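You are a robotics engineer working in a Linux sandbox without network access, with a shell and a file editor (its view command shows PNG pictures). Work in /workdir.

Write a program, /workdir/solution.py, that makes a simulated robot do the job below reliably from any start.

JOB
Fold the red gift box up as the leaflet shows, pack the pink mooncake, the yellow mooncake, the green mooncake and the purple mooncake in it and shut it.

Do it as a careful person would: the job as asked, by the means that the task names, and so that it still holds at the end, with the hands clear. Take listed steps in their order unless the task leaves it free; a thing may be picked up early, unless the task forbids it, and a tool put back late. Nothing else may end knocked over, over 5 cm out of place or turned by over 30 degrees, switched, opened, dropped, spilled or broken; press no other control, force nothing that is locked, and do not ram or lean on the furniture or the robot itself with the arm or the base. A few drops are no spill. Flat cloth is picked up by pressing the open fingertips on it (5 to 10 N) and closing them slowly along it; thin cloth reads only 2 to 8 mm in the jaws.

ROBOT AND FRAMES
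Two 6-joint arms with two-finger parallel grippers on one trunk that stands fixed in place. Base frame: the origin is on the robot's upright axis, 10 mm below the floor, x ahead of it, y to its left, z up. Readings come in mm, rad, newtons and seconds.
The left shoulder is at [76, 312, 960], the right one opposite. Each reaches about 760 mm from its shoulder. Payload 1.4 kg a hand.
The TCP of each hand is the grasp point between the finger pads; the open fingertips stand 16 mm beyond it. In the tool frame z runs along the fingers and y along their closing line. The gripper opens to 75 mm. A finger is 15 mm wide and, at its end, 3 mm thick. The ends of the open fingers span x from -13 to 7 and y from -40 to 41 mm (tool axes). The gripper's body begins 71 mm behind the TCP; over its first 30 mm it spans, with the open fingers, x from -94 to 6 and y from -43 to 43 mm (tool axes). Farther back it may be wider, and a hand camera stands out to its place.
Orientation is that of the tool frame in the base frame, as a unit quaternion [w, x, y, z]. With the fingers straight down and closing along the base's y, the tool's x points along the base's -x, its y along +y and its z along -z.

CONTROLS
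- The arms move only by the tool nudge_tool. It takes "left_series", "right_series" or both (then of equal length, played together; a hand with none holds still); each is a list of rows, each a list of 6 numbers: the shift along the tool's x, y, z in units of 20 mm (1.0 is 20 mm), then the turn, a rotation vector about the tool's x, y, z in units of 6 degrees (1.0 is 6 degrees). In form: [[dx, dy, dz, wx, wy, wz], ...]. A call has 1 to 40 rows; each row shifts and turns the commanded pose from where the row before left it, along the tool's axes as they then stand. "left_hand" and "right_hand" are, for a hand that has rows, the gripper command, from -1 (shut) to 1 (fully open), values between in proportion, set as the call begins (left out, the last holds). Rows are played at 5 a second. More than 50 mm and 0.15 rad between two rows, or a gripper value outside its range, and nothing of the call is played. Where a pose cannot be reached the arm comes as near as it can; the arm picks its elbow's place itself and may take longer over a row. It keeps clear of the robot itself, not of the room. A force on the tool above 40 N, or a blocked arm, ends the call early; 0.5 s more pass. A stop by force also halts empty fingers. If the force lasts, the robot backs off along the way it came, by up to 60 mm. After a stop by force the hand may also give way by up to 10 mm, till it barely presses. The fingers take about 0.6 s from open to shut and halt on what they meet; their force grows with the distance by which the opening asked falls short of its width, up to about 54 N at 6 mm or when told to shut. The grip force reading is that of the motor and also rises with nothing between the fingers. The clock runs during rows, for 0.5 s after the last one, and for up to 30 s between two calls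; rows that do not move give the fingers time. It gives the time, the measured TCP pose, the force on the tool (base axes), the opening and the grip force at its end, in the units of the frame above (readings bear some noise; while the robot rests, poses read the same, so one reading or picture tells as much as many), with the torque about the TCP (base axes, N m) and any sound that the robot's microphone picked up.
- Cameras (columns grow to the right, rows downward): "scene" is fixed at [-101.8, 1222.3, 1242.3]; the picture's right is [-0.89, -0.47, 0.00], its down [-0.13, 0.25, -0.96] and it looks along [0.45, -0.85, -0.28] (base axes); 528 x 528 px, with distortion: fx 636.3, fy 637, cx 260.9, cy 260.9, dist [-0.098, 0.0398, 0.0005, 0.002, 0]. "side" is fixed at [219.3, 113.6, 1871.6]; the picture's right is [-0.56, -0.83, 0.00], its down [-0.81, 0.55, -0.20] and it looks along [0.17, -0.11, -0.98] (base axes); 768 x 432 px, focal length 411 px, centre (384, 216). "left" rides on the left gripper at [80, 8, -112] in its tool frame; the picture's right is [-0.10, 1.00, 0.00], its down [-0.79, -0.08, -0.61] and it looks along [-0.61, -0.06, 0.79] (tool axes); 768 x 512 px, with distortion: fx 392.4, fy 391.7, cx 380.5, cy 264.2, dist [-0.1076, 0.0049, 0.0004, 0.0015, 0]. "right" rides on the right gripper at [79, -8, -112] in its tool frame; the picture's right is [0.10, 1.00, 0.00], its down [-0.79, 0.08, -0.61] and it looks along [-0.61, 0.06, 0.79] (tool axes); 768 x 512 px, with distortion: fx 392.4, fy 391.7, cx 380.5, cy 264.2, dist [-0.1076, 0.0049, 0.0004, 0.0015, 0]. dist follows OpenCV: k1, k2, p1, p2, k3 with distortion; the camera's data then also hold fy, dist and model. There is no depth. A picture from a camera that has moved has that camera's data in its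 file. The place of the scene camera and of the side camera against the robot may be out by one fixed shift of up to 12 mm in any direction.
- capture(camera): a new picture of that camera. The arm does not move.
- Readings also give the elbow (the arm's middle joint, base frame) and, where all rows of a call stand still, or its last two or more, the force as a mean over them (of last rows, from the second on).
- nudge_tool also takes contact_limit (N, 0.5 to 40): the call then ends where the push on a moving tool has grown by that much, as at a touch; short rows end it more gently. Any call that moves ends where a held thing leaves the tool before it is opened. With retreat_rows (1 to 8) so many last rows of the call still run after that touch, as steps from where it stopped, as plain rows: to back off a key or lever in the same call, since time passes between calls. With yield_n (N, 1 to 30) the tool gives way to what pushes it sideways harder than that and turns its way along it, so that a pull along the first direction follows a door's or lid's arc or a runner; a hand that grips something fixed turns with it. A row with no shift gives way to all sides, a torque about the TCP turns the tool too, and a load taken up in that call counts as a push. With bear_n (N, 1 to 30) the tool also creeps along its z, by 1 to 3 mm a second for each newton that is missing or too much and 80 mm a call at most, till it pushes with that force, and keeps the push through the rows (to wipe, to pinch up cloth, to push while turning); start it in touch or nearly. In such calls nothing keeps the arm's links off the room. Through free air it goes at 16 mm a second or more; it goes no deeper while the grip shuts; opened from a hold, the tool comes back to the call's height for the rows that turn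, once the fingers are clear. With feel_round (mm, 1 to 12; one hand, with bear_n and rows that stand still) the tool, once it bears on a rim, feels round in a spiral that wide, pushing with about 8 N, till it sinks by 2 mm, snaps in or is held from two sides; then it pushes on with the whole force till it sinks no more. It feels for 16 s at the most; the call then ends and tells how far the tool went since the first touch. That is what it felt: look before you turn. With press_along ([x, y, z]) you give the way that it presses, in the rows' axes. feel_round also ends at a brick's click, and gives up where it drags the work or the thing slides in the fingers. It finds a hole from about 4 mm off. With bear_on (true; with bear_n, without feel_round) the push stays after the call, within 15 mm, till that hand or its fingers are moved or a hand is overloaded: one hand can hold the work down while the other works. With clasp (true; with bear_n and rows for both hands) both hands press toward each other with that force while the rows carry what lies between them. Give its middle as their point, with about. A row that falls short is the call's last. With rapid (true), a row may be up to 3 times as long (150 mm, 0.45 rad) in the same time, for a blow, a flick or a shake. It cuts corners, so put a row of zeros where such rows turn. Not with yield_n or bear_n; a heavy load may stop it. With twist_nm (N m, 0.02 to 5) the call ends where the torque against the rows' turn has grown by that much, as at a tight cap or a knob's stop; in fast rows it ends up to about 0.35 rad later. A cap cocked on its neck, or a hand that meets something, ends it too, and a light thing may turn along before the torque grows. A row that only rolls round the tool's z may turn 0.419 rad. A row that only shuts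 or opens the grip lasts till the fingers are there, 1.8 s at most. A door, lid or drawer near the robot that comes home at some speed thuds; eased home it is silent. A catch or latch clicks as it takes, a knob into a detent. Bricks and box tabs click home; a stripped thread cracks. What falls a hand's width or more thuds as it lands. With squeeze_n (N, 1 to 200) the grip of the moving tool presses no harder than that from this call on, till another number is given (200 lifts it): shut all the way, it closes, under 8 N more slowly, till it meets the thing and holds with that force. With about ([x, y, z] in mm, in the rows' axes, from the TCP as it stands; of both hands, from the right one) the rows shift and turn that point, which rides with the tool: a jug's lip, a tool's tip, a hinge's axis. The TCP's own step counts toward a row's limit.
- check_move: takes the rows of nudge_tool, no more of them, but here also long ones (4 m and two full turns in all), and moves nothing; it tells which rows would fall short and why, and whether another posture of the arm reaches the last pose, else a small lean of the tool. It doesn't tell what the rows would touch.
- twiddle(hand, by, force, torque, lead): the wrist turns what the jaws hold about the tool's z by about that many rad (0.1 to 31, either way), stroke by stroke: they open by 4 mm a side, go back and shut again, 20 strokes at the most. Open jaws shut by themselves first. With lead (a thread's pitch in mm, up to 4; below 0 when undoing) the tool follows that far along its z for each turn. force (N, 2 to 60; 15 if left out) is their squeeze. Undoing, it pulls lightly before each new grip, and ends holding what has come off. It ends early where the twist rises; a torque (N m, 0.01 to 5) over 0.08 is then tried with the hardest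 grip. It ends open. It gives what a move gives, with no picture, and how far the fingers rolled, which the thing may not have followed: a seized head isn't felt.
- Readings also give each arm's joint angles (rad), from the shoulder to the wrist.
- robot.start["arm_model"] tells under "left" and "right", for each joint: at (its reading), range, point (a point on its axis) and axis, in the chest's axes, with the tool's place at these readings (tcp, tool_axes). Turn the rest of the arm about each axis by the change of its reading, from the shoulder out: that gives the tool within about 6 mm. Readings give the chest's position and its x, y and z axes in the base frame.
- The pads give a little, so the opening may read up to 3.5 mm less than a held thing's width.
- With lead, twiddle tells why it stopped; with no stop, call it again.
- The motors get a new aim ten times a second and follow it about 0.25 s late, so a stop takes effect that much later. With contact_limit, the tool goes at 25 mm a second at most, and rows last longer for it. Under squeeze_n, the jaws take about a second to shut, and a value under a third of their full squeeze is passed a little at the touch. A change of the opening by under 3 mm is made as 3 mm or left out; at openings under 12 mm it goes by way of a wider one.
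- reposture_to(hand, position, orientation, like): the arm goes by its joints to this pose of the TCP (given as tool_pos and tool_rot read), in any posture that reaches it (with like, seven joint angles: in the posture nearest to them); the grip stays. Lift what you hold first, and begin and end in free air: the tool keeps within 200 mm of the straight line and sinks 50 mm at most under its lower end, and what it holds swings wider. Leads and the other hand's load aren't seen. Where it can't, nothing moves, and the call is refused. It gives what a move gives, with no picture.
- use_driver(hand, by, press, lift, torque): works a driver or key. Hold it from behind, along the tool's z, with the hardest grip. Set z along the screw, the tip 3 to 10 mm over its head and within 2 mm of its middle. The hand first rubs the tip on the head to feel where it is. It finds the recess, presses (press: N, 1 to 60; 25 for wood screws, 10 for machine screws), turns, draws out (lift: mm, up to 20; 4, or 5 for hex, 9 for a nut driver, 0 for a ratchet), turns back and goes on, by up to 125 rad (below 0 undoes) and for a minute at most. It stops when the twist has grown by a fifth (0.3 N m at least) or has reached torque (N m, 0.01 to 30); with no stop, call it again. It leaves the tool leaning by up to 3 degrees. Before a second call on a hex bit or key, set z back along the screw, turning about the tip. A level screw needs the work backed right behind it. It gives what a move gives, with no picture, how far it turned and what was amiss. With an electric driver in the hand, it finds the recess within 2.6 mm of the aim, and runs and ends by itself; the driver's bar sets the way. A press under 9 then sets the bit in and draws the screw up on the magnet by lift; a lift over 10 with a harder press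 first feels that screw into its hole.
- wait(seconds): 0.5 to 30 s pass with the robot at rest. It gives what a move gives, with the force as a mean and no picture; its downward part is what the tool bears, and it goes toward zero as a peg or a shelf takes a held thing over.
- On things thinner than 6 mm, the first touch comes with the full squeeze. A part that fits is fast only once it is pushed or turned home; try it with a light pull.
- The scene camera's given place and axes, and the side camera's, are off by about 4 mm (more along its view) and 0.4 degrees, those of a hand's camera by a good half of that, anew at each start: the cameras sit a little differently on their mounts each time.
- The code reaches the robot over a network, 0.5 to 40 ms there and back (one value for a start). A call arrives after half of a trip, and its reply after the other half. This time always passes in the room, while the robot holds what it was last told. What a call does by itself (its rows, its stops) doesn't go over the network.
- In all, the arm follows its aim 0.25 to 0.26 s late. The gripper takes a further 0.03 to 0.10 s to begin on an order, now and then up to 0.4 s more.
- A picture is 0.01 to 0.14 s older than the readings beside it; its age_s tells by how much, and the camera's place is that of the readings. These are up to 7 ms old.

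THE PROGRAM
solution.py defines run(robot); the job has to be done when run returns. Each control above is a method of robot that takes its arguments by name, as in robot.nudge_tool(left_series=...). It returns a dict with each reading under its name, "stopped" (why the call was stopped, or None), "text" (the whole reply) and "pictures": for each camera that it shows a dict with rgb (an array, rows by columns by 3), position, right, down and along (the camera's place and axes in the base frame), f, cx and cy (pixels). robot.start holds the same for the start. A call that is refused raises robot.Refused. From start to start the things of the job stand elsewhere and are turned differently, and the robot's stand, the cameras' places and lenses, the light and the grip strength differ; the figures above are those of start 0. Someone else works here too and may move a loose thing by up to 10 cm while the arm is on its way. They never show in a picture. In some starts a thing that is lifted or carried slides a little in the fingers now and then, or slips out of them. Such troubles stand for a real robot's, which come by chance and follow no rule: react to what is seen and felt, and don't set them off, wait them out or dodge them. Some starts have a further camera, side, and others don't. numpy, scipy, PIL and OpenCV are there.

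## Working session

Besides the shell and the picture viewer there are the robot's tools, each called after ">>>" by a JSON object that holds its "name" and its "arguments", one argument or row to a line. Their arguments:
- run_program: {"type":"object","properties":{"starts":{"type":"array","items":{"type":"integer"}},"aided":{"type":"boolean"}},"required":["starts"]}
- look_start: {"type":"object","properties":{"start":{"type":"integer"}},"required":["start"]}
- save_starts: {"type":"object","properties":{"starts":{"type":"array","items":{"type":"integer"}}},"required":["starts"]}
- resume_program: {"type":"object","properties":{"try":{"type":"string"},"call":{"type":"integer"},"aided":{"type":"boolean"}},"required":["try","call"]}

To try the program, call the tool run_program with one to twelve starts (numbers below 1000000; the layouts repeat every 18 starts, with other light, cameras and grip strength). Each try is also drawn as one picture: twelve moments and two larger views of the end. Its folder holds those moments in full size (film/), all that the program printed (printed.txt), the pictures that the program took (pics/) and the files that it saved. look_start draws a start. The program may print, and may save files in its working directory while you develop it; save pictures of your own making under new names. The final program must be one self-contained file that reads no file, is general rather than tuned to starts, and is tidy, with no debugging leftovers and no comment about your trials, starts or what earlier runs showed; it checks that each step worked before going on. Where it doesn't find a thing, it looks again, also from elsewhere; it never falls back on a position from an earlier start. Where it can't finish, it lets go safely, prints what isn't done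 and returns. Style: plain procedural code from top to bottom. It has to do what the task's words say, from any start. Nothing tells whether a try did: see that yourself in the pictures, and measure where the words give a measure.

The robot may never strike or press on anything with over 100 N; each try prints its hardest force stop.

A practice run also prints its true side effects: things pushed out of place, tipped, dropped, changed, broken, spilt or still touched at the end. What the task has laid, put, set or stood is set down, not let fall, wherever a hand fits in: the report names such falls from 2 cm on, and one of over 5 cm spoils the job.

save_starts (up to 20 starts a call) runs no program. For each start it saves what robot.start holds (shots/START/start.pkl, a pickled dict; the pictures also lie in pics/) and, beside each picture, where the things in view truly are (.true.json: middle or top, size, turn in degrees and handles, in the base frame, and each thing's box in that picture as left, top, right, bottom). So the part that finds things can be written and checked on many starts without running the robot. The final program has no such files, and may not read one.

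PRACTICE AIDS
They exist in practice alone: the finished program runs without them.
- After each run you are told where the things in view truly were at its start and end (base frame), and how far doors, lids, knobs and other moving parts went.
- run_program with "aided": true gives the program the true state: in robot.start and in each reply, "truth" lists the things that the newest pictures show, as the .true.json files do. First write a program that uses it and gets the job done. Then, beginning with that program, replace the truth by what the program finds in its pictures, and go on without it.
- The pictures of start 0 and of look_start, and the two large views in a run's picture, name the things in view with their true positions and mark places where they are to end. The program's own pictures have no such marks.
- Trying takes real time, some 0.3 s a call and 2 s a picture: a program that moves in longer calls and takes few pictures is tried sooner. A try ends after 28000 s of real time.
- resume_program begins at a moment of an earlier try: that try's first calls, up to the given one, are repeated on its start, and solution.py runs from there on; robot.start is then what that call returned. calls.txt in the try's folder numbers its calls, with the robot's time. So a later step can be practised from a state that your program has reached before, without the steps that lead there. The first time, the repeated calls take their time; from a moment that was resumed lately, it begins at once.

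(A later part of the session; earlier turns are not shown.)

```bash
cd /workdir && cat src/i_lid.py src/y_run.py src/h_pack.py; cat src/c_look.py
```

```text
# ---------------------------------------------------------------- the lid

def twist_flap(robot, hand, name, spot, slant, stages):
    """Pinch a flap of the lid, with the fingers slanting inward from above, and take lid and flap through stages."""
    s = SIDE[hand]
    along, across = np.array([-s * sin(slant), -cos(slant), 0]), np.array([s * cos(slant), -sin(slant), 0])
    axes = np.array([across, np.cross(along, across), along]).T

    def flap(lid, a, back=0.0):
        rotation, shift = panel_frames(folded({"lid": lid, name: a}))[name]
        return rotation @ ([s * spot[0], spot[1], 0] - back * along) + shift, rotation @ axes, FREE

    def meet(back):
        return flap(angle("lid"), angle(name), back)[0], flap(max(angle("lid"), 0), angle(name))[1], FREE

    move(robot, {hand: [box_pose(hand, (220, 0, 170), (60, 40, 10)), meet(60), meet(35)]}, gap=40, rest=0.2)
    move(robot, {hand: [meet(0)]}, speed=70)
    grip(robot, hand, 0, 25, 1.2)
    move(robot, {hand: [flap(*stage) for stage in stages]}, speed=70, rest=3)
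    lid, bend = stages[-1]
    move(robot, {hand: [flap(lid, 0.8 * bend), flap(lid / 2, 0.58 * bend)]}, speed=70)
    grip(robot, hand, 25)
    move(robot, {hand: [flap(lid / 2, 0.58 * bend, 50), box_pose(hand, (200, -20, 180), (40, 40, 20))]})


def bend_wing(robot, hand):
    twist_flap(robot, hand, hand + " lid wing", (108, 203), 55, [(6, a) for a in (20, 40, 60, 80, 100)])


def bend_tuck_flap(robot, hand):
    twist_flap(robot, hand, "tuck flap", (45, 266), 68, [(0, 15), (-6, 35), (-12, 55), (-16, 75), (-18, 95)])


def set_wing(robot, hand):
    """Push a bent lid wing on over the lid and pinch its crease flat, so that it springs back to square."""
    def jaws(u, ahead, force=0.0):
        return on_panel(hand, "lid", (u, 185), {}, -ahead)[0], (90, 77, 0), (-force, 0, 0)

    aloft = (220, 30, 150), (80, 60, 0)
    go(robot, hand, aloft, jaws(150, -2), gap=58)
    go(robot, hand, jaws(118, -2), speed=50, rest=0.2)
    go(robot, hand, jaws(95, -2, 1), jaws(70, 0, 3), jaws(52, 0, 2), speed=50)
    grip(robot, hand, 0, 12, 3)
    if 4.5 < arms[hand]["gap"] < 10:  # two layers of card
        settle({hand + " lid wing": 98})
    go(robot, hand, jaws(52, 28), gap=75, squeeze_n=200, speed=25)
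    go(robot, hand, jaws(125, 28), aloft, speed=100)


def lower_lid(robot, hand):
    """Lower the lid by its tuck flap, guide that in behind the front wall, and press the lid home.

    The lower finger holds the flap in while the upper one keeps the lid from springing up. A fingertip
    of the other hand stands behind the box, so that it does not slide away.
    """
    other, lid, tuck = OTHER[hand], angle("lid"), angle("tuck flap")

    def on_tuck(a, b, force=0.0, down=0.0, radius=34, gap=50, clear=1):
        place, normal = on_panel(hand, "tuck flap", (0, 246.3 + radius), {"lid": max(a, lid), "tuck flap": b}, clear)
        rake, lift = np.interp(max(a, lid) + b, (45, 110), (18, 52)), (lid > 40) * min(force, 1.7)
        return place, (90, 15, rake), force * normal + (lift - down) * UP, -gap / 2

    def on_lid(a, rake, push=FREE, clear=1):
        return on_panel(hand, "lid", (0, 222), {"lid": a}, clear)[0], (90, 15, rake), push, 18

    go(robot, other, ((200, 100, 120), (0, 50, 0)), ((110, 95, 40), (0, 52, 0)), gap=0)
    go(robot, hand, ((150, 20, 240), (70, 45, 15)), on_tuck(lid, tuck, radius=42, clear=24), gap=50, rest=0.2)
    go(robot, hand, on_tuck(lid, tuck, radius=34 + lid / 8),
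       *[on_tuck(a, tuck + 6, 1.5) for a in (10, 25, 36) if a > lid], speed=50)
    go(robot, other, ((5, 80, 14), (8, 52, 0)), rest=0.2, speed=100)
    go(robot, other, ((0, 73, 1), (8, 52, 0)), speed=35)
    bear_down(robot, other, 14)
    belief[:3] += turn("z", belief[3]) @ [0, 2, 0]
    go(robot, hand, on_tuck(42, 78, 3), on_tuck(48, 95, 4.3, 0.7), on_tuck(54, 106, 4.5, 1.6), speed=25)
    go(robot, hand, on_tuck(55, 107, 4.5, 1.7, radius=35, gap=36), gap=36)
    go(robot, hand, on_tuck(62, 113, 4.5, 2.2, radius=37, gap=36), on_lid(68, 48, (0, 3.5, -2.5)),
       on_lid(74, 33, (0, 1, -3)), on_lid(82, 12, -4 * UP), on_lid(90, -6, -8 * UP), speed=25, rest=3)
    go(robot, hand, on_lid(88, -6), on_lid(84, 0, clear=50), speed=35)
    go(robot, hand, ((40, -20, 190), (90, 35, 0)))
    let_go(robot, other, (140, 20, 50))


def press_lid(robot, hand):
    """Press home a lid that is nearly shut."""
    attitude = (90, 30, 10)
    go(robot, hand, ((60, -45, 150), attitude), ((0, -45, 110), attitude), gap=0)
    go(robot, hand, ((0, -48, 63), attitude, -3 * UP), ((0, -48, 60), attitude, -12 * UP), speed=35, rest=6)
    go(robot, hand, ((0, -48, 66), attitude), ((0, -48, 100), attitude), speed=35)


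def fold_lid_flaps(robot):
    for hand in HANDS:
        wing = hand + " lid wing"
        for _ in until(lambda: wing in notes["settled"], 6, "the lid's flaps do not stay folded"):
            if notes["holder"] != OTHER[hand]:
                clasp(robot, OTHER[hand])
                look(robot)
            if angle(wing) < 40:
                work(robot, bend_wing, hand, {wing: 55, "lid": 0})
            elif hand == "right" and angle("tuck flap") < 35:
                work(robot, bend_tuck_flap, hand, {"tuck flap": 49, "lid": 0})
            else:
                work(robot, set_wing, hand, {wing: 60, "lid": 0})
    clasp(robot, None)


def shut_lid(robot):
    look(robot)
    for _ in until(lambda: angle("lid") > 84, 3, "the lid is not shut"):
        work(robot, press_lid if angle("lid") > 70 else lower_lid, "right", {"lid": 90, "tuck flap": 90})


# ---------------------------------------------------------------- the job

STEPS = {
    "finding the things": find_things,
    "laying the blank ready": lay_ready,
    "raising the back wall": raise_back,
    "raising the front wall": raise_front,
    "standing the back wall upright": stand_back_wall,
    "folding the ears in": fold_ears,
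    "raising the side walls": raise_sides,
    "locking the side walls": lock_sides,
    "packing the mooncakes": pack,
    "folding the lid's flaps": fold_lid_flaps,
    "shutting the lid": shut_lid,
}


def begin(robot):
    """Start out knowing nothing but the arms' readings."""
    cakes.clear()
    notes.clear()
    notes.update(holder=None, settled=set(), clicks=0, tabs=dict.fromkeys(HANDS, 0), scrapes=0)
    take_readings(robot.start)
    for arm in arms.values():
        arm.update(told=arm["read"], aim=arm["joints"], drift=np.zeros(6), push=FREE, unsure=False,
                   mount=np.zeros(3), taken=None)


def free_hands(robot):
    """Put a held mooncake back where it was taken, and let go of the box."""
    take_readings(robot.wait(seconds=0.5))
    start_afresh(robot)
    for hand in HANDS:
        if arms[hand]["taken"]:
            set_down(robot, hand, *arms[hand]["taken"], height=95)
    withdraw(robot)


def succeeds(step, robot, **options):
    """Do a step, and tell whether it went through without trouble."""
    try:
        step(robot, **options)
    except (Unfinished, robot.Refused) as trouble:
        print(f"Trouble: {trouble}")
        say('MISHAP', trouble)
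        return False
    return True


def carry_out(robot, step):
    """Do a step, starting on it anew after a mishap; tell whether it got done."""
    for _ in range(3):
        if succeeds(step, robot):
            return True
        succeeds(free_hands, robot)
        if step is not find_things:
            succeeds(look, robot, slid=15)
    return False


def run(robot):
    begin(robot)
    to_do = list(STEPS)
    while to_do and carry_out(robot, STEPS[to_do[0]]):
        to_do.pop(0)
    succeeds(park, robot)
    print("Not done: " + ", ".join(to_do) + "." if to_do else "The box is folded, packed and shut.")


# ---------------------------------------------------------------- packing

def lay_in(robot, hand, colour):
    """Carry the held mooncake to its place in the box; tell whether it stayed in the fingers."""
    u, v, tilt = SLOTS[colour] * np.array([SIDE[hand], 1, 1])
    (place, tool), attitude, snug, low = where(hand), (0, 0, tilt), 7 * (v > 0), in_box(hand)[2]
    v -= (cakes[colour] - place)[:2] @ np.cross(tool[:, 1], UP)[:2]
    clear = [shifted(hand, aim_of(hand), (0, ahead, 48)) for ahead in (0, max(330 - place[0], 0))]
    move(robot, {hand: clear + [box_pose(hand, (240, 0, 60), attitude)]}, speed=120)
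    if has_cake(hand):
        way = (150, -15, 97), (u + 10, min(v, 10), 97), (u, min(v, 20), 75), (u, v, 45)
        go(robot, hand, *[(goal, attitude) for goal in way], speed=120, rest=0.2)
    for way in ([(0, 24), (snug, 14), (snug, 8)], [(snug, 3)], [(snug, -1)]):  # down till the floor bears it
        if has_cake(hand):
            go(robot, hand, *[((u, v + ahead, low + rise), attitude) for ahead, rise in way], speed=35, rest=0.2)
            if arms[hand]["force"][2] > 3.5:
                break
    arrived = has_cake(hand)
    grip(robot, hand, 54)
    arms[hand]["taken"], pose = None, aim_of(hand)
    move(robot, {hand: [shifted(hand, pose, (0, -4, 34))]}, speed=70)
    move(robot, {hand: [shifted(hand, pose, (0, -12, 80)), box_pose(hand, (200, -20, 120), attitude)]})
    return arrived


def shows_in_box(shot, colour):
    """Whether a shot shows a mooncake's colour through the box's opening."""
    rim = belief[:3] + corners((-78, 78), (-58, 58), (58,)) @ turn("z", -belief[3])
    opening = cv2.convexHull(np.float32(project(shot, camera_pose(shot, belief), rim)))
    return any(cv2.contourArea(patch) > 300 and cv2.pointPolygonTest(opening, patch.mean(0), False) > 0
               for patch in colour_patches(shot, colour))


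def pack_cake(robot, colour):
    """Try to pack a mooncake, or first to bring it to where a hand can take it the right way."""
    hand = "left" if cakes[colour][1] > belief[1] else "right"
    grasp = grasp_for(hand, cakes[colour], SLOTS[colour][2] + np.array([0, 4, -4]), obstacles(colour))
    go(robot, hand, ((260, np.clip(cakes[colour][0] - belief[0] - 80, 0, 160), 150), (20, 10, 25)), speed=200)
    if grasp is None:
        plan = plan_move(colour, (abs(GRID - belief[:2] - [20, -310 * SIDE[hand]]) < [110, 130]).all(-1))
        if plan is None:
            raise Unfinished(f"the {colour} mooncake is out of reach")
        move_cake(robot, *plan)
    elif take_cake(robot, hand, colour, grasp):
        before = belief[:2].copy()
        arrived = lay_in(robot, hand, colour)
        seen = any(shows_in_box(shot, colour) for shot in look(robot) if shot["camera"] in HANDS)
        say('   PACKED', colour, arrived, seen)
        if seen or arrived and np.linalg.norm(belief[:2] - before) < 15:
            del cakes[colour]
        else:
            find_cake(robot, colour)


def pack(robot):
    clasp(robot, None)
    look(robot)
    for colour in SLOTS:
        for _ in until(lambda: colour not in cakes, 9, f"the {colour} mooncake is not packed"):
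            pack_cake(robot, colour)


# ---------------------------------------------------------------- looking about

SLOTS = {"pink": (32, 31, 35), "yellow": (32, -24, 20),  # u and v in the box, and the tilt of the hand that lays it in
         "green": (-32, 31, 35), "purple": (-32, -24, 20)}
CLOSE_VIEWS = (((150, -20, 170), (0, 10, 10)), ((60, 0, 150), (50, 10, 10)), ((60, 80, 110), (10, 15, 25)),
               ((130, 40, 70), (-30, 45, 0)), ((170, 0, 60), (0, 5, 10)), ((40, -50, 80), (90, 25, 0)),
               ((50, 0, 70), (80, 10, 20)), ((60, 0, 60), (0, 20, 15)), ((180, 0, 70), (0, 62, 5)),
               ((245, 10, 185), (80, 45, 0)))


def park(robot, hands=HANDS):
    move(robot, {hand: [(np.array([230, -430 * SIDE[hand], 960]), DOWN, FREE)] for hand in hands}, speed=220)


def fixed_shots(robot):
    return [photograph(robot, camera) for camera in ("scene", "side") if camera in robot.start["pictures"]]


def look_around(robot, x, y, z, outward, tilt):
    """Shots from both hands, held alike over the table."""
    move(robot, {hand: [(np.array([x, -y * s, z]), turn("z", -outward * s) @ turn("y", -tilt) @ DOWN, FREE)]
                 for hand, s in SIDE.items()}, speed=220, rest=0.4, gap=75)
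    return [photograph(robot, hand) for hand in HANDS]


def find_blank(shots):
    """Set the belief to where the flat blank shows; tell whether it was found."""
    guesses = []
    for heading in range(-180, 180, 30):
        states = [np.r_[x + 60 * sin(heading), y - 60 * cos(heading), belief[2], heading, belief[4:]]
                  for x in (350, 450, 550) for y in range(-400, 401, 100)]
        guesses.append(max(states, key=lambda state: overlap(shots, state)))
    belief[:] = best_climb(shots, guesses, dict(zip(PLACE, (20, 20, 6))))
    return overlap(shots, belief) > 60000


def learn_from(shot):
    """Refine the box's place and the errors of one camera and its arm."""
    free = np.concatenate([BOX, *ERRORS.values()])
    for widths in (EDGE_WIDTHS, (60, 50, 40, 30) + EDGE_WIDTHS):
        state, spread = fit([shot], free, belief, widths)
        share, count = agreement(shot, state)
        say('   learn', shot['camera'], '%.2f' % share, count, state[:4])
        if share > 0.8 and count > 80:
            accept(free, state, spread)
            return


def calibrate(robot, hand):
    """Learn an arm's errors from its camera's views of the flat blank; give the shots."""
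    middle, shots = np.r_[belief[:3] + turn("z", belief[3]) @ [0, 40, 0] - [40, 0, 0], -90], []
    for view in CLOSE_VIEWS:
        goal = box_pose(hand, *view, box=middle)
        if margin(hand, goal) > 0.03:
            move(robot, {hand: [goal]}, speed=220, rest=0.2, gap=0)
            shots.append(photograph(robot, hand))
            learn_from(shots[-1])
    park(robot, [hand])
    return shots


def survey(robot):
    """Find the blank and learn the errors of the arms and cameras from it; give the shots."""
    belief[:], covariance[:] = FIRST_BELIEF, np.diag(FIRST_DOUBT ** 2)
    shots = look_around(robot, 230, 430, 960, 0, 0) + fixed_shots(robot)
    shots += look_around(robot, 350, 260, 1010, 0, 30) + look_around(robot, 330, 200, 980, -35, 10)
    for hand in HANDS:
        found = [find_mount(shot) for shot in shots if shot["camera"] == hand]
        say('mount', found)
        arms[hand]["mount"] = np.median([shift for shift in found if shift is not None] or [np.zeros(3)], axis=0)
    park(robot)
    if not find_blank(shots):
        raise Unfinished("the flat box was not found")
    say('found', belief[:4], overlap(shots, belief))
    for shot in sorted(shots[::-1], key=lambda shot: shot["camera"] in HANDS):
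        learn_from(shot)
    return shots + calibrate(robot, "left") + calibrate(robot, "right")


def find_cake(robot, colour):
    """Look for a mooncake all over the table."""
    for view in ((350, 260, 1010, 0, 30), (300, 380, 980, 25, 10), (330, 200, 1040, -35, 10), (230, 430, 960, 0, 0)):
        cake = spot_cake(look_around(robot, *view) + fixed_shots(robot), colour)
        if cake is not None:
            cakes[colour] = cake
            return
    raise Unfinished(f"the {colour} mooncake was not found")


def find_things(robot):
    """Find the blank, the table's edges, the leaflet and the mooncakes."""
    shots = survey(robot)
    first = next(shot for shot in shots if shot["camera"] == "scene")
    if agreement(photograph(robot, "scene"), belief)[0] < agreement(first, belief)[0] - 0.2:
        say('   RESURVEY')
        shots = survey(robot)  # the blank was moved meanwhile
    find_table(shots)
    for colour in SLOTS:
        cakes[colour] = spot_cake(shots, colour)
        if cakes[colour] is None:
            find_cake(robot, colour)


def stand_by(robot, hands):
    """Take hands to either side of the box, where their cameras see it."""
    middle = np.r_[np.clip(belief[0], 340, 430), np.clip(belief[1], -130, 130), belief[2], -90]
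    move(robot, {hand: [box_pose(hand, *CLOSE_VIEWS[-1], box=middle)] for hand in hands},
         speed=200, rest=0.2, gap=0, squeeze_n=200)


def look(robot, expected=(), slid=4):
    """Bring the box's place and creases up to date, and give the shots.

    expected holds the angles that creases were just folded to, and slid how far the box may have moved.
    """
    hands = [hand for hand in HANDS if hand != notes["holder"]]
    stand_by(robot, hands)
    start_afresh(robot, [hand for hand in hands if arms[hand]["unsure"]])
    shots = [photograph(robot, hand) for hand in hands] + fixed_shots(robot)
    worked = {FOLD[name]: expected[name] for name in expected if name not in notes["settled"]}
    free, before = PLACE + [FOLD[name] for name in CREASES if name not in notes["settled"]], belief.copy()
    belief[list(worked)] = list(worked.values())
    doubt(PLACE, [slid, slid, slid / 2])
    doubt([FOLD[name] for name in ("front wall", "back wall", "lid")], 5)
    doubt([FOLD[name] for name in CREASES if 5 < abs(angle(name)) < 70], 4)
    doubt(list(worked), 15)
    guesses = [belief + (before - belief) * share for share in ((0, 0.5, 1) if worked else (0,))]
    rough = best_climb(shots, guesses, dict(zip(PLACE, (2 * slid, 2 * slid, slid / 2))) | dict.fromkeys(worked, 20))
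    plain, other = (fit(shots, free, guess, EDGE_WIDTHS[2:]) for guess in (belief, rough))
    accept(free, *(other if overlap(shots, other[0]) > overlap(shots, plain[0]) + 400 else plain))
    return shots


def withdraw(robot):
    """Let go of the card with both hands, and take them up and away from it."""
    for hand in sorted(HANDS, key=lambda hand: hand == notes["holder"]):
        place, tool = where(hand)
        back, gap = -40 * tool[:, 2] * [place[0] > 380, 1, 1], min(arms[hand]["gap"] + 20, 75)
        move(robot, {hand: [(place + 2 * UP, tool, FREE)]}, gap=gap, squeeze_n=200, rest=0.4)
        move(robot, {hand: [(place + back + rise * UP, tool, FREE) for rise in (15, 60)]}, speed=80)
    notes["holder"] = None


def work(robot, action, hand, expected, slid=4):
    """Do a piece of folding with one hand, and look at what has come of it."""
    try:
        action(robot, hand)
    except Unfinished as trouble:
        print(f"Trouble: {trouble}")
        say('MISHAP', trouble)
        withdraw(robot)
        slid = 15
    look(robot, expected, slid)
```

```bash
cd /workdir && ./w 092_start212 416 535; ls runs/092_start212*/ 
```

```text
416 LOOK (54 92 98 100) e(0.3 0.0 -0.1)
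 PACKED purple True True
416 STEP folding the lid's flaps t=0 BL=797,-87,876/-95 BW=89 FW=89 GM=443,32,759/-3 L=-16 LBE=90 LFE=90 LIW=93 LOW=90 LWT=86 PM=383,36,759/89 PM=441,-28,759/88 RBE=90 RF
417 clasp r(44 -64 70)g44.5/0 
418 clasp r(42 -65 30)g44.5/0 
419 clasp r(42 -64 30)g24.5/0 
420 grip r (0, 25) (44 -64 28) g2.4/24 
421 bear_do r(44 -64 28)g2.7/24 
425 LOOK (41 100 100) e(-0.2 1.0 -0.5)
426 twist_f l(137 92 152)g40.1/0 
427 twist_f l(108 86 133)g40.1/0 
428 grip l (0, 25, 1.2) (107 74 131) g2.4/25 L=-4 
429 twist_f l(72 26 132)g2.4/25 L=6 LLW=100 
430 twist_f l(94 34 134)g2.4/24 L=2 LLW=58 
431 grip l (25,) (94 33 133) g25.5/0 L=-2 LLW=55 
432 twist_f l(200 -20 180)g25.5/0 BW=91 
436 LOOK (100 100 100) e(-0.6 0.0 -0.9) L=-2+1 LLW=55+0
437 set_win l(150 66 122)g57.8/0 
438 set_win l(118 66 122)g57.8/0 
439 set_win l(52 64 122)g57.8/0 L=-4 LLW=130 
440 grip l (0, 12, 3) (49 62 120) g6.5/14 L=0 LLW=172 
441 set_win l(52 36 122) L=-3 LLW=98 
442 set_win l(220 30 150) 
446 LOOK (63 100 100) e(-1.7 0.3 -0.9) L=-3+1 LLW=98+0
447 clasp l(44 -64 70)g44.5/0 
448 clasp l(42 -65 30)g44.5/0 
449 clasp l(42 -64 30)g20.7/0 
450 grip l (0, 25) (42 -63 29) g2.4/24 
451 clasp r(48 -65 28)g2.7/24 
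452 grip r (45,) (49 -65 26) g45.2/0 YM=385,-27,759/-87 
453 clasp r(198 -65 156)g45.2/0 
454 bear_do l(42 -63 29)g2.7/24 
458 LOOK (99 100 100) e(0.2 -0.3 0.2)
459 twist_f r(135 54 156)g40.1/0 
460 twist_f r(107 60 136)g40.1/0 
461 grip r (0, 25, 1.2) (106 58 134) g2.4/25 L=-1 
462 twist_f r(72 26 132)g2.4/25 L=5 RLW=100 
463 twist_f r(94 34 134)g2.4/24 L=3 RLW=58 
464 grip r (25,) (94 33 132) g25.5/0 L=-1 RLW=55 
465 twist_f r(200 -20 180)g25.5/0 
469 LOOK (92 100 99) e(0.1 -0.1 -0.2) L=-1+1 RLW=55+3
470 twist_f r(77 64 211)g40.1/0 
471 twist_f r(45 64 198)g40.1/0 
472 grip r (0, 25, 1.2) (44 65 195) g2.4/26 
473 twist_f r(45 83 178)g2.4/25 BW=85 GM=445,35,759/-1 L=-5 PM=444,-26,759/89 RGB=407,4,745/-90 TF=86 YM=388,-26,759/-86 
474 twist_f r(45 69 190)g2.4/25 BW=89 L=-3 TF=50 
475 grip r (25,) (42 65 187) g25.5/0 TF=47 
476 twist_f r(200 -20 180)g25.5/0 
480 LOOK (90 100 99) e(0.4 0.4 -0.2) L=-3-1 TF=47+62
481 set_win r(150 71 122)g57.8/0 
482 set_win r(118 71 122)g57.8/0 
483 set_win r(52 69 122)g57.8/0 L=-6 RLW=133 
484 grip r (0, 12, 3) (48 63 120) g6.5/30 L=0 RLW=172 
485 set_win r(52 41 124) L=-4 RLW=98 
486 set_win r(220 30 150) 
490 LOOK (98 100 99) e(0.3 0.6 0.7) L=-4-2 TF=47+64 RLW=98+0
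491 clasp l(47 -64 29)g2.7/25 
492 grip l (45,) (48 -67 27) g45.6/0 
493 clasp l(197 -64 157)g45.6/0 
493 STEP shutting the lid t=841 BL=797,-87,876/-95 BW=89 FW=90 GM=444,35,759/-1 L=-4 LBE=90 LFE=90 LIW=93 LLW=97 LOW=90 LWT=86 PM=384,37,759/91 PM=444,-26,759/89 RBE=90 R
498 LOOK (73 99 100 100) e(1.3 0.2 -0.2) TF=47+64
499 lower_l l(110 95 40) L=-4 
500 lower_l r(5 43 213)g50.0/0 
501 lower_l r(5 -9 149)g50.3/1 L=13 TF=58 
502 lower_l l(5 80 14) 
503 lower_l l(0 73 1) 
504 bear_do l(0 74 3) 
505 lower_l r(5 -33 120)g50.3/2 BW=91 L=22 TF=102 
506 lower_l r(4 -38 112)g36.7/2 L=28 TF=116 
507 lower_l r(1 -53 63)g36.4/0 L=6 
508 lower_l r(0 -48 120)g36.4/0 TF=61 
509 lower_l r(40 -20 190)g36.4/0 L=2 TF=55 
510 let_go l(145 93 44) 
515 LOOK (72 99 95 100) e(1.2 0.3 -0.2) L=3+1 TF=55+35
516 lower_l l(110 95 40) 
517 lower_l r(5 28 221)g50.0/0 
518 lower_l r(5 -19 157)g50.0/1 L=17 TF=68 
519 lower_l l(5 80 14) 
520 lower_l l(0 73 1) 
521 bear_do l(0 74 3) 
522 lower_l r(5 -33 120)g50.0/1 L=23 TF=112 
523 lower_l r(4 -38 112)g36.0/1 TF=120 
524 lower_l r(1 -53 63)g36.0/0 L=6 
525 lower_l r(0 -48 120)g36.0/0 TF=62 
526 lower_l r(40 -20 190)g36.0/0 L=3 TF=58 
527 let_go l(144 93 44) GM=440,37,759/1 PM=381,37,759/93 
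532 LOOK (73 96 90 100) e(0.5 0.6 0.1) L=-0+5 TF=58+27
533 lower_l l(110 95 40) L=4 
534 lower_l r(4 30 223)g50.0/0 
535 lower_l r(5 -21 159)g50.0/0 L=16 TF=70 
calls.txt
film
film.png
log.pkl
out.txt
pics
printed.txt
solution.py
```

```bash
cd /workdir && cat ld.py; cat src/z_dev.py; cat lk.py | head -60; cat src/b_see.py
```

```text
import pickle,glob,sys,time
exec(''.join(open(f).read() for f in sorted(glob.glob('/workdir/src/*.py'))))
def load(run):
    L=pickle.load(open(glob.glob(f'/workdir/runs/{run}*')[0]+'/log.pkl','rb'))
    for e in L:
        for p in e.get('pictures',{}).values(): p['rgb']=cv2.imdecode(p['rgb'],1)
    return L
def restore(e):
    b,c,a,D['n'],D['tr'],nt=pickle.loads(e['saved']);belief[:]=b;covariance[:]=c;arms.update(a)
    _notes(nt)
    if 'left_tool_pos' in e: take_readings(e)
def restore(e):
    b,c,a,D['n'],D['tr'],nt=pickle.loads(e['saved']);belief[:62]=b[:62];covariance[:62,:62]=c[:62,:62];arms.update(a)
    _notes(nt)
    if 'left_tool_pos' in e: take_readings(e)
def shots_of(d):
    S,sv=pickle.load(open(d+'/shots.pkl','rb'));restore(dict(saved=sv))
    for s in S: s['rgb']=cv2.imdecode(s['rgb'],1);s['hidden']=cv2.imdecode(s['hidden'],0);s['red']=np.uint8(redness(s['rgb'])>.3)
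    return S
short=_short

# ======== development harness
import pickle as _pk, sys as _sys
np.set_printoptions(precision=1, suppress=True, linewidth=200)
D = dict(n=0, log=[], tr={}, shown={}, sur=False, quiet=False)
def say(*a):
    if D['sur']:
        if not D['quiet']: print(*a)
    else:
        with open('out.txt', 'a') as f: print(*a, file=f)
def _short(n): return ''.join(w[0] for w in n.replace('red gift box ', '').split()).upper()
def fmt(v, d=0): return '(' + ' '.join(('%.' + str(d) + 'f') % (round(x, d) + 0.) for x in v) + ')'
def _state(full=False):
    o = []
    for n, t in D['tr'].items():
        if 'now' in t: s = '%d' % round(t['now'])
        elif 'yaw' in t and 'centre' in t: s = '%.0f,%.0f,%.0f/%.0f' % (*t['centre'], t['yaw']) + ('t%d' % t['tilt'] if t.get('tilt', 0) >= 1 else '')
        else: continue
        v = np.array([t['now']] if 'now' in t else [*t['centre'], t['yaw'], t.get('tilt', 0)])
        if (full and s != '0') or np.abs(v - D['shown'].get(n, 0)).max() > (1.5 if 'now' in t else 2.5): o.append(_short(n) + '=' + s); D['shown'][n] = v
    return ' '.join(sorted(o))
def _lf():
    if 'leaflet' in notes and 'lf' not in D: D['lf'] = cv2.imencode('.png', np.uint8(notes['leaflet'] / 2))[1]
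    return D.get('lf')
def _notes(nt):
    nt = dict(nt or {}); cakes.clear(); cakes.update(nt.pop('cakes', {})); lf = nt.pop('lf', None); notes.update(nt)
    if lf is not None: notes['leaflet'] = np.float32(cv2.imdecode(lf, 0)) * 2
def _saved(): return _pk.dumps((belief, covariance, arms, D['n'], dict(D['tr'], off={'off': D['off']}) if 'off' in D else D['tr'], dict({k: v for k, v in notes.items() if k != 'leaflet'}, cakes=cakes, lf=_lf())))
_MID = {'inner wall': (181.5, 0), 'front ear': (113.5, -91.8), 'back ear': (113.5, 91.8), 'wall top': (150, 0), 'outer wall': (117.6, 0), 'front wall': (0, -93), 'back wall': (0, 93), 'lid wing': (98.3, 186.3), 'lid': (0, 184.3), 'tuck flap': (0, 272)}
def _infer(truth):
    T = {t['name'][13:]: t for t in truth if 'now' in t}; B = D['tr'].get('red gift box')
    if D['sur'] or not T or not B or B.get('tilt', 0) > 1: return
    up = lambda n: [] if n == 'floor' else [n] + up(PANELS[n][0])
    hid = sorted({p for n in T for p in up(n)} - set(T))
    if not hid: return
    st = np.zeros(74); st[:4] = *B['centre'][:2], B['centre'][2] - 1.25, B['yaw']
    for n in CREASES: st[FOLD[n]] = true_angle(n)
    ix = [FOLD[n] for n in hid]; x0 = st[ix].copy()
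    def res(x):
        st[ix] = x; F = panel_frames(st); r = [(x - x0) * .03]
        for n, t in T.items():
            u, v = _MID[n.replace('left ', '').replace('right ', '')]; r.append(F[n][0] @ [-u if 'left' in n else u, v, 0] + F[n][1] - t['centre'])
        return np.concatenate(r)
    for n, x, o in zip(hid, least_squares(res, x0, max_nfev=8).x, x0):
        if abs(x - o) > 3: D['tr']['red gift box ' + n] = dict(name=n, now=x)
class _Spy:
    def __init__(o, r):
        o.r = r; o.start = r.start; o.Refused = r.Refused; o.keep(r.start, 0)
    def keep(o, r, n=1):
        D['n'] += n; D['last'] = r; D['t'] = r.get('t', D.get('t', 0))
        for t in r.get('truth') or []: D['tr'][t['name']] = t
        _infer(r.get('truth') or [])
        if not D['sur']: D['log'].append(dict(r, n=D['n'], saved=_saved()))
        s = [l for l in (r.get('text') or '').split('\n') if 'of reach' in l or 'sound' in l or 'heard' in l or 'click' in l or 'thud' in l]
        if s and n: say('   SOUND', s)
        return r
    def __getattr__(o, k): return lambda **a: o.keep(getattr(o.r, k)(**a))
_move = move
def move(robot, ways, **k):
    f = _sys._getframe(1)
    while f.f_code.co_name in ('go',): f = f.f_back
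    n = len(list(ways.values())[0])
    if D.get('split') and n > 1 and f.f_code.co_name in D['split']:
        for i in range(n): r = move(robot, {h: w[i:i + 1] for h, w in ways.items()}, **dict(k, rest=k.get('rest', 0) * (i == n - 1)))
        return r
    try: return _move(robot, ways, **k)
    finally:
        o = []
        for h in ways:
            B = turn('z', -belief[3]) * np.array([[SIDE[h]], [1], [1]]); a = B @ (aim_of(h)[0] - sole(aim_of(h)[1]) - belief[:3]); m = margin(h, *ways[h])
            o += [h[0] + fmt(a) + 'e' + fmt(in_box(h) - a) + 'F' + fmt(B @ arms[h]['force']) + ('g%.1f/%.0f' % (arms[h]['gap'], D['last'].get(h + '_gripper_force', 0)) if 1 < arms[h]['gap'] < 74 else '') + ('LIM%.2f' % m if m < .02 else '')]
        say(D['n'], f.f_code.co_name[:7], *o, _state(), D['last'].get('hits', ''), (D['last'].get('stopped') or '')[:70])
        if D['sur']: robot.r.shot('%d' % D['n'])
_grip = grip
def grip(robot, h, *a, **k):
    _grip(robot, h, *a, **k); r = D['last']; say(D['n'], 'grip', h[0], a, fmt(in_box(h)), 'g%.1f/%.0f' % (arms[h]['gap'], r.get(h + '_gripper_force', 0)), _state(), r.get('stopped') or '')
def true_angle(n): return D["tr"].get("red gift box " + n, {}).get("now") or 0
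def from_truth(folds=True):
    t = D['tr']['red gift box']; belief[:4] = *t['centre'][:2], t['centre'][2] - 1.25, t['yaw']
    for n in CREASES if folds else (): belief[FOLD[n]] = true_angle(n) or 0
def refresh():
    if 'off' not in D:
        b = belief[:4].copy(); from_truth(); D['off'] = b - belief[:4]
    z = belief[2]; from_truth(); belief[:4] += D['off']; belief[2] = z
def snap(robot, *cams):
    if D.get('snap'):
        for c in cams: robot.capture(camera=c)
def truth_state():
    t = D['tr']['red gift box']; st = belief.copy(); st[[0, 1, 3]] = *t['centre'][:2], t['yaw']
    D.setdefault('off', np.r_[belief[:3] - st[:3], wrap(belief[3] - st[3])]); st[:4] += D['off']
    for n in CREASES: st[FOLD[n]] = true_angle(n)
    return st
_look = look
def look(robot, expected={}, slid=4):
    D['log'].append(dict(n=-1, look=(expected, slid), saved=_saved()))
    shots = _look(robot, expected, slid)
    if 'red gift box' not in D['tr']:
        say(D['n'], 'LOOK', fmt([100 * agreement(s, belief)[0] for s in shots]), fmt(belief[[0, 1, 3]]), *['%s=%.0f' % (_short(n), angle(n)) for n in CREASES if abs(angle(n)) > 3]); return shots
    st = truth_state(); e = belief - st; e[3] = wrap(e[3])
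    say(D['n'], 'LOOK', fmt([100 * agreement(s, belief)[0] for s in shots]), 'e' + fmt(e[[0, 1, 3]], 1), *['%s=%.0f%+.0f' % (_short(n), true_angle(n), e[FOLD[n]]) for n in CREASES if n in expected or abs(e[FOLD[n]]) > 6])
    if D.get('cheat'):
        bad = np.abs(e[:20]) > np.r_[6, 6, 9, 4, [10] * 16]; belief[:20][bad] = st[:20][bad]
    return shots
def job(robot, last=None):
    for name, step in STEPS.items():
        if name not in notes['done']:
            say(D['n'], 'STEP', name, 't=%.0f' % D['last'].get('t', 0), _state(True))
            if not carry_out(robot, step): raise Unfinished(name)
            notes['done'].append(name)
            [e for e in D['log'] if e['n'] == D['n']][-1]['saved'] = _saved()
        if step is last: return
    park(robot, HANDS)
def run(robot):
    begin(robot) if 'left_tool_pos' in robot.start else None
    notes['done'] = []
    if globals().get('SAVED'):
        import zlib; here = np.r_[robot.start['left_tool_pos'], robot.start['right_tool_pos']] if 'left_tool_pos' in robot.start else 0
        b, c, a, D['n'], D['tr'], nt = _pk.loads(zlib.decompress(min(SAVED, key=lambda s: np.linalg.norm(np.array(s[0]) - here))[1])); belief[:62] = b[:62]; covariance[:62, :62] = c[:62, :62]; arms.update(a)
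        _notes(nt)
        D.update(D['tr'].pop('off', {}))
        if 'left_tool_pos' in robot.start: take_readings(robot.start)
    else:
        for arm in arms.values(): arm.update(told=arm['read'], aim=arm['joints'], drift=np.zeros(6), push=np.zeros(3), mount=np.zeros(3), taken=None, unsure=False)
    robot = _Spy(robot)
    try: main(robot)
    except Unfinished as e: say('UNFINISHED', e)
    finally:
        say('END t=%.0f' % D.get('t', 0), _state(True))
        if not D['sur']:
            for e in D['log']:
                e['pictures'] = {c: dict(p, rgb=cv2.imencode('.jpg', p['rgb'], [1, 96])[1]) for c, p in (e.get('pictures') or {}).items()}
            _pk.dump(D['log'], open('log.pkl', 'wb'))
# lk.py run [from] [noside]: replay the looks
from ld import *
import ld
from ov import look_at
L=load(sys.argv[1]);ld.stand_by=lambda *a:None;first=True
for j,e in enumerate(L):
    if 'look' not in e: continue
    i=j+1
    while i+1<len(L) and (not L[i].get('pictures') or L[i+1].get('pictures')): i+=1
    n=L[i]['n']
    if n<int((sys.argv+[0])[2]): continue
    keep=belief.copy(),covariance.copy()
    S,_,nx=look_at(L,n);S={s['camera']:s for s in S};D.update(pickle.loads(nx['saved'])[4].get('off',{}))
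    ld.photograph=lambda r,c:S[c];ld.fixed_cameras=lambda r:[c for c in('scene','side')[:1 if len(sys.argv)>3 else 2] if c in S]
    t=time.time();sh=ld._look(None,*e['look']);D['tr'].pop('off',0);st=truth_state();d=belief-st;d[3]=wrap(d[3])
    print(n,'%.1fs'%(time.time()-t),fmt([100*agreement(s,belief)[0] for s in sh]),'e'+fmt(d[[0,1,3]],1),*['%s=%.0f%+.0f'%(short(c),true_angle(c),d[FOLD[c]]) for c in CREASES if c in e['look'][0] or abs(d[FOLD[c]])>(3 if short(c) in('BW','FW','L') else 12)])
# ---------------------------------------------------------------- seeing the card
# A shot is a picture together with what has been worked out from it.

FINGER_SECTIONS = [corners((x, 6), (0, y), (z,))
                   for x, y, z in ((-5, 3, 0), (-32, 8, -28), (-45, 12, -38), (-95, 24, -66))]
FINGER = [np.vstack(pair) for pair in zip(FINGER_SECTIONS, FINGER_SECTIONS[1:])]
HAND_BODY = [corners((-95, 6), (-62, 62), (-66, -105)), corners((-80, -8), (-36, 36), (-100, -270)),
             corners((68, 104), (-18, 18), (-124, -158)), corners((-10, 80), (-8, 8), (-135, -160))]
EDGE_WIDTHS = (24, 16, 10, 6, 4, 3, 2, 2)  # pixels within which an edge counts, round by round of a fit


def hand_solids(hand):
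    """Convex pieces that cover a hand and its arm as they now stand; its own camera sees the first seven."""
    place, tool = where(hand)
    fingers = [(piece + [0, arms[hand]["gap"] / 2, 0]) * [1, s, 1] for s in (-1, 1) for piece in FINGER]
    solids = [place + piece @ tool.T for piece in fingers + HAND_BODY]
    swing, shoulder = np.degrees(arms[hand]["joints"][:2])
    mount, wrist = np.array([60, -300 * SIDE[hand], 960]), place + tool @ [-44, 0, -182] + 70 * UP
    elbow = mount + turn("z", SIDE[hand] * swing) @ [20 + 264 * sin(shoulder), 0, 264 * cos(shoulder)]
    cube = corners(*[(-45, 45)] * 3)
    return solids + [np.vstack([elbow + cube, end + cube]) for end in (mount, wrist)]


def stated_pose(shot):
    """The camera's place and axes as the picture gives them."""
    return np.array(shot["position"], float), np.array([shot["right"], shot["down"], shot["along"]]).T


def camera_pose(shot, state):
    """The camera's real place and axes."""
    camera, (position, axes) = shot["camera"], stated_pose(shot)
    error = state[ERRORS[camera]]
    if camera not in HANDS:
        return position + error[:3], rot(error[3:] / 1000) @ axes
    (read_place, read_tool), leeway = shot["read"], state[LEEWAY[camera]]
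    place, tool = true_pose(camera, shot["joints"], shot["drift"], state)
    tool = tool @ rot(leeway[3:] / 1000)
    return (place + leeway[:3] + tool @ (read_tool.T @ (position - read_place) + arms[camera]["mount"]),
            tool @ rot(error[12:] / 1000) @ read_tool.T @ axes)


def project(shot, pose, points):
    """Pixels of base-frame points; those far outside the view stay outside it."""
    local = (points - pose[0]) @ pose[1]
    depth = np.maximum(local[..., 2], 5)
    x, y = local[..., 0] / depth, local[..., 1] / depth
    if shot.get("dist") is not None:
        k1, k2, p1, p2, k3 = shot["dist"]
        near = np.sqrt(np.minimum(1, 2.2 / (x * x + y * y + 1e-9)))
        a, b = x * near, y * near
        r = a * a + b * b
        gain = 1 + k1 * r + k2 * r ** 2 + k3 * r ** 3
        x, y = x * gain + 2 * p1 * a * b + p2 * (r + 2 * a * a), y * gain + p1 * (r + 2 * b * b) + 2 * p2 * a * b
    return np.stack([shot["f"] * x + shot["cx"], shot.get("fy", shot["f"]) * y + shot["cy"]], -1)


def pick(image, pixels, outside=0):
    """An image's values at these columns and rows."""
    return map_coordinates(image, [pixels[..., 1], pixels[..., 0]], output=float, order=1, cval=outside)


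def redness(rgb):
    smooth = cv2.GaussianBlur(rgb.astype(np.float32), (0, 0), 0.7)
    return (smooth[..., 0] - smooth[..., 1:].max(-1)) / (smooth[..., 0] + 25)


def hidden_by_arms(shot):
    """The pixels that the arms may cover."""
    pose, hidden = camera_pose(shot, belief), np.zeros(shot["rgb"].shape[:2], np.uint8)
    for hand in HANDS:
        for solid in hand_solids(hand)[:7 if hand == shot["camera"] else None]:
            if ((solid - pose[0]) @ pose[1][:, 2]).max() > 20:
                cv2.fillConvexPoly(hidden, cv2.convexHull(np.int32(project(shot, pose, solid))), 1)
    return cv2.dilate(hidden, np.ones((21, 21) if shot["camera"] in HANDS else (9, 9), np.uint8))


def photograph(robot, camera):
    """A new shot: where it is red, how far each pixel is from a red edge, and what the arms hide."""
    shot = dict(robot.capture(camera=camera)["pictures"][camera], camera=camera)
    if camera in HANDS:
        shot.update({key: arms[camera][key] for key in ("read", "joints", "drift")})
    shot["hidden"] = hidden_by_arms(shot)
    shot["red"] = red = np.uint8(redness(shot["rgb"]) > 0.3)
    outside, inside = (cv2.distanceTransform(mask, cv2.DIST_L2, 5) for mask in (1 - red, red))
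    shot["edge"] = cv2.GaussianBlur(np.clip(outside - inside + red - 0.5, -200, 200).astype(np.float32), (0, 0), 1)
    vote = cv2.resize((2.0 * red - 1) * (1 - shot["hidden"]), None, fx=0.25, fy=0.25, interpolation=cv2.INTER_AREA)
    shot["vote"] = vote * (4 * np.linalg.norm(camera_pose(shot, belief)[0] - belief[:3]) / shot["f"]) ** 2
    return shot


def rim_points(outline):
    """Points along a panel's edges, on both its faces."""
    outline = np.array(outline, float)
    points = np.vstack([np.linspace(a, b, int(np.linalg.norm(b - a) / 6) + 2)[1:-1]
                        for a, b in zip(outline, np.roll(outline, 1, 0))])
    return np.array([(u, v, z) for u, v in points for z in (-0.6, CARD / 2)])


FACES = {name: np.array([(u, v, z) for z in (-0.6, CARD / 2) for u, v in panel[3]]) for name, panel in PANELS.items()}
RIMS = {name: rim_points(panel[3]) for name, panel in PANELS.items()}


def placed(points, state):
    """Each panel's points in the base frame."""
    return [points[name] @ rotation.T + shift for name, (rotation, shift) in panel_frames(state).items()]


def silhouette(shot, state, scale=1.0):
    """The pixels that the card would cover."""
    mask, panels = np.zeros([round(size * scale) for size in shot["red"].shape], np.uint8), placed(FACES, state)
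    pixels = np.int32(((project(shot, camera_pose(shot, state), np.vstack(panels)) + 0.5) * scale - 0.5) * 8)
    for name, faces in zip(PANELS, np.split(pixels, np.cumsum([len(panel) for panel in panels]))):
        for face in np.split(faces, 2) if name == "front wall" else [cv2.convexHull(faces)]:
            cv2.fillPoly(mask, [face], 1, shift=3)
    return mask


def overlap(shots, state):
    """How much more red than other colour the card would cover, in square mm."""
    return sum((silhouette(shot, state, 0.25) * shot["vote"]).sum() for shot in shots)


def climb(shots, state, strides):
    """Change figures, by ever smaller shares of their strides, while that makes the card cover more red."""
    best = overlap(shots, state)
    for share in (2, 1, 0.5, 0.25):
        before = -np.inf
        while best > before:
            before = best
            for (index, stride), way in product(strides.items(), (1, -1)):
                trial = state + way * share * stride * np.eye(len(state))[index]
                score = overlap(shots, trial)
                if score > best + 40:
                    best, state = score, trial
    return state


def best_climb(shots, guesses, strides):
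    """The state that covers most red of those reached from these guesses."""
    return max((climb(shots, guess, strides) for guess in guesses), key=lambda state: overlap(shots, state))


def rim_pixels(shot, state):
    return project(shot, camera_pose(shot, state), np.vstack(placed(RIMS, state)))


def outline_in_view(shot, state):
    """Which rim points lie on the silhouette's edge, clear of slits and of the arms."""
    mask = cv2.morphologyEx(silhouette(shot, state), cv2.MORPH_CLOSE, np.ones((7, 7), np.uint8))
    pixels = rim_pixels(shot, state)
    return (pick(cv2.blur(mask.astype(np.float32), (3, 3)), pixels, 1) < 0.85) & (pick(shot["hidden"], pixels, 1) == 0)


def agreement(shot, state):
    """The share of the expected outline that lies on a red edge, and how many points were in view."""
    misses = pick(shot["edge"], rim_pixels(shot, state)[outline_in_view(shot, state)])
    return (np.abs(misses) < 2.5).sum() / max(len(misses), 1), len(misses)


def edge_misses(shot, state, free, width):
    """How far the outline's points lie from a red edge, their weights, and their rates by the free figures."""
    seen = outline_in_view(shot, state)
    pixels = rim_pixels(shot, state)[seen]
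    misses = pick(shot["edge"], pixels)
    rises = [pick(shot["edge"], pixels + d, np.nan) - pick(shot["edge"], pixels - d, np.nan) for d in np.eye(2)]
    slope = np.nan_to_num(np.stack(rises, -1) / 2)
    weights = 0.15 / (1 + (misses / width) ** 2) ** 2 * (pick(shot["hidden"], pixels - slope * misses[:, None], 1) == 0)
    rates = np.zeros((len(pixels), len(free)))
    for column, index in enumerate(free):
        if index < 20 or index in ERRORS[shot["camera"]] or index in LEEWAY.get(shot["camera"], ()):
            moved = rim_pixels(shot, state + 0.01 * np.eye(len(state))[index])[seen]
            rates[:, column] = ((moved - pixels) * slope).sum(1) * 100
    return misses, weights, rates


def fit(shots, free, guess, widths):
    """Adjust the free figures till the card's outline lies on the red edges; give the state and their covariance."""
    count, state = len(free), guess.copy()
    free = np.r_[free, LEEWAY["left"], LEEWAY["right"]]
    prior = np.linalg.inv(covariance[np.ix_(free, free)])
    for width in widths:
        normal, pull = prior.copy(), prior @ (belief - state)[free]
        for shot in shots:
            misses, weights, rates = edge_misses(shot, state, free, width)
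            normal += rates.T @ (rates * weights[:, None])
            pull -= rates.T @ (misses * weights)
        state[free] += np.linalg.solve(normal, pull)
    return state, np.linalg.inv(normal)[:count, :count]


def accept(free, state, spread):
    """Believe the outcome of a fit."""
    belief[free] = state[free]
    covariance[free, :] = covariance[:, free] = 0
    covariance[np.ix_(free, free)] = spread


def find_mount(shot):
    """How far a hand's camera sits from its stated place, from where it shows the open fingers' ends; or None."""
    (place, tool), pose, found = shot["read"], stated_pose(shot), []
    ends = np.array([place + tool @ [8.5, s * 38.5, -2.5] for s in (-1, 1)])
    for s, pixel in zip((-1, 1), project(shot, pose, ends)):
        zoom = np.array([[3, 0, 3 * (40 - pixel[0])], [0, 3, 3 * (28 - pixel[1])]])
        patch = np.log(cv2.warpAffine(shot["rgb"].max(-1).astype(np.float32), zoom, (240, 222)) + 25)
        finger = np.zeros((90, 120), np.float32)
        shape = np.array([(-1.5, 0), (2, 0), (16, 22), (22, 40), (-5, 40), (-6, 22), (-5, 9)]) * [s, 1] + [20, 6]
        cv2.fillPoly(finger, [np.int32(shape * 3)], 1)
        finger = cv2.GaussianBlur(finger, (0, 0), 7.5) - cv2.GaussianBlur(finger, (0, 0), 2.1)
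        best = cv2.minMaxLoc(cv2.matchTemplate(patch, finger - finger.mean(), cv2.TM_CCORR))[3]
        found.append(pixel + np.array(best) / 3 - [20, 22])
    result = least_squares(lambda shift: (project(shot, pose, ends - tool @ shift) - found).ravel(), np.zeros(3))
    return result.x if np.abs(result.fun).max() < 1.5 else None
```

```bash
cd /workdir && cat ov.py; cat eq2.py | head -50
```

```text
# ov.py run n[,n..] [cams] [h]: pictures of the look ending at call n, with the fitted outline
from ld import *
def look_at(L,n):
    i=[k for k,e in enumerate(L) if e['n']==n][0];j=max(k for k in range(i) if 'look' in L[k]);nx=next((e for e in L[i+1:]),L[i])
    S=[]
    for e in L[j+1:i+1]:
        if 'left_tool_pos' in e: restore(e)
        S+=[develop(c,p) for c,p in e['pictures'].items()]
    return S,L[j],nx
if __name__=='__main__':
    L=load(sys.argv[1]);rows=[];H=int(sys.argv[4]) if len(sys.argv)>4 else 340
    for n in map(int,sys.argv[2].split(',')):
        S,_,nx=look_at(L,n);st=pickle.loads(nx['saved'])[0];ims=[]
        for s in S:
            if len(sys.argv)>3 and s['camera'] not in sys.argv[3]: continue
            im=s['rgb'][...,::-1].copy();P=rim_pixels(s,st);z=1
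            if s['camera'] not in HANDS:
                c=P.mean(0);z=3;M=np.array([[3,0,256-3*c[0]],[0,3,256-3*c[1]]]);im=cv2.warpAffine(im,M,(512,512));P=P*3+M[:,2]
            for p in P[outline_in_view(s,st)]: cv2.circle(im,tuple(np.int32(p).tolist()),1,(0,255,0),-1)
            ims.append(cv2.resize(im,None,fx=H/512,fy=H/512,interpolation=cv2.INTER_AREA))
        rows.append(np.hstack(ims))
    cv2.imwrite('v/m.png',np.vstack(rows))
import pickle,sys,numpy as np
A,B=(pickle.load(open(f'/tmp/{s}_{sys.argv[3]}.pkl','rb')) for s in sys.argv[1:3]);n=0
for i,((k,a),(l,b)) in enumerate(zip(A,B)):
    d=[x for x in set(a)|set(b) if x not in a or x not in b or (a[x]!=b[x] if isinstance(a[x],str) else np.shape(a[x])!=np.shape(b[x]) or np.abs(np.array(a[x])-b[x]).max()>2e-3)]
    if k!=l or d:
        print(i+1,k,l,d);n+=1
        if n>12: break
print(len(A),len(B))
```

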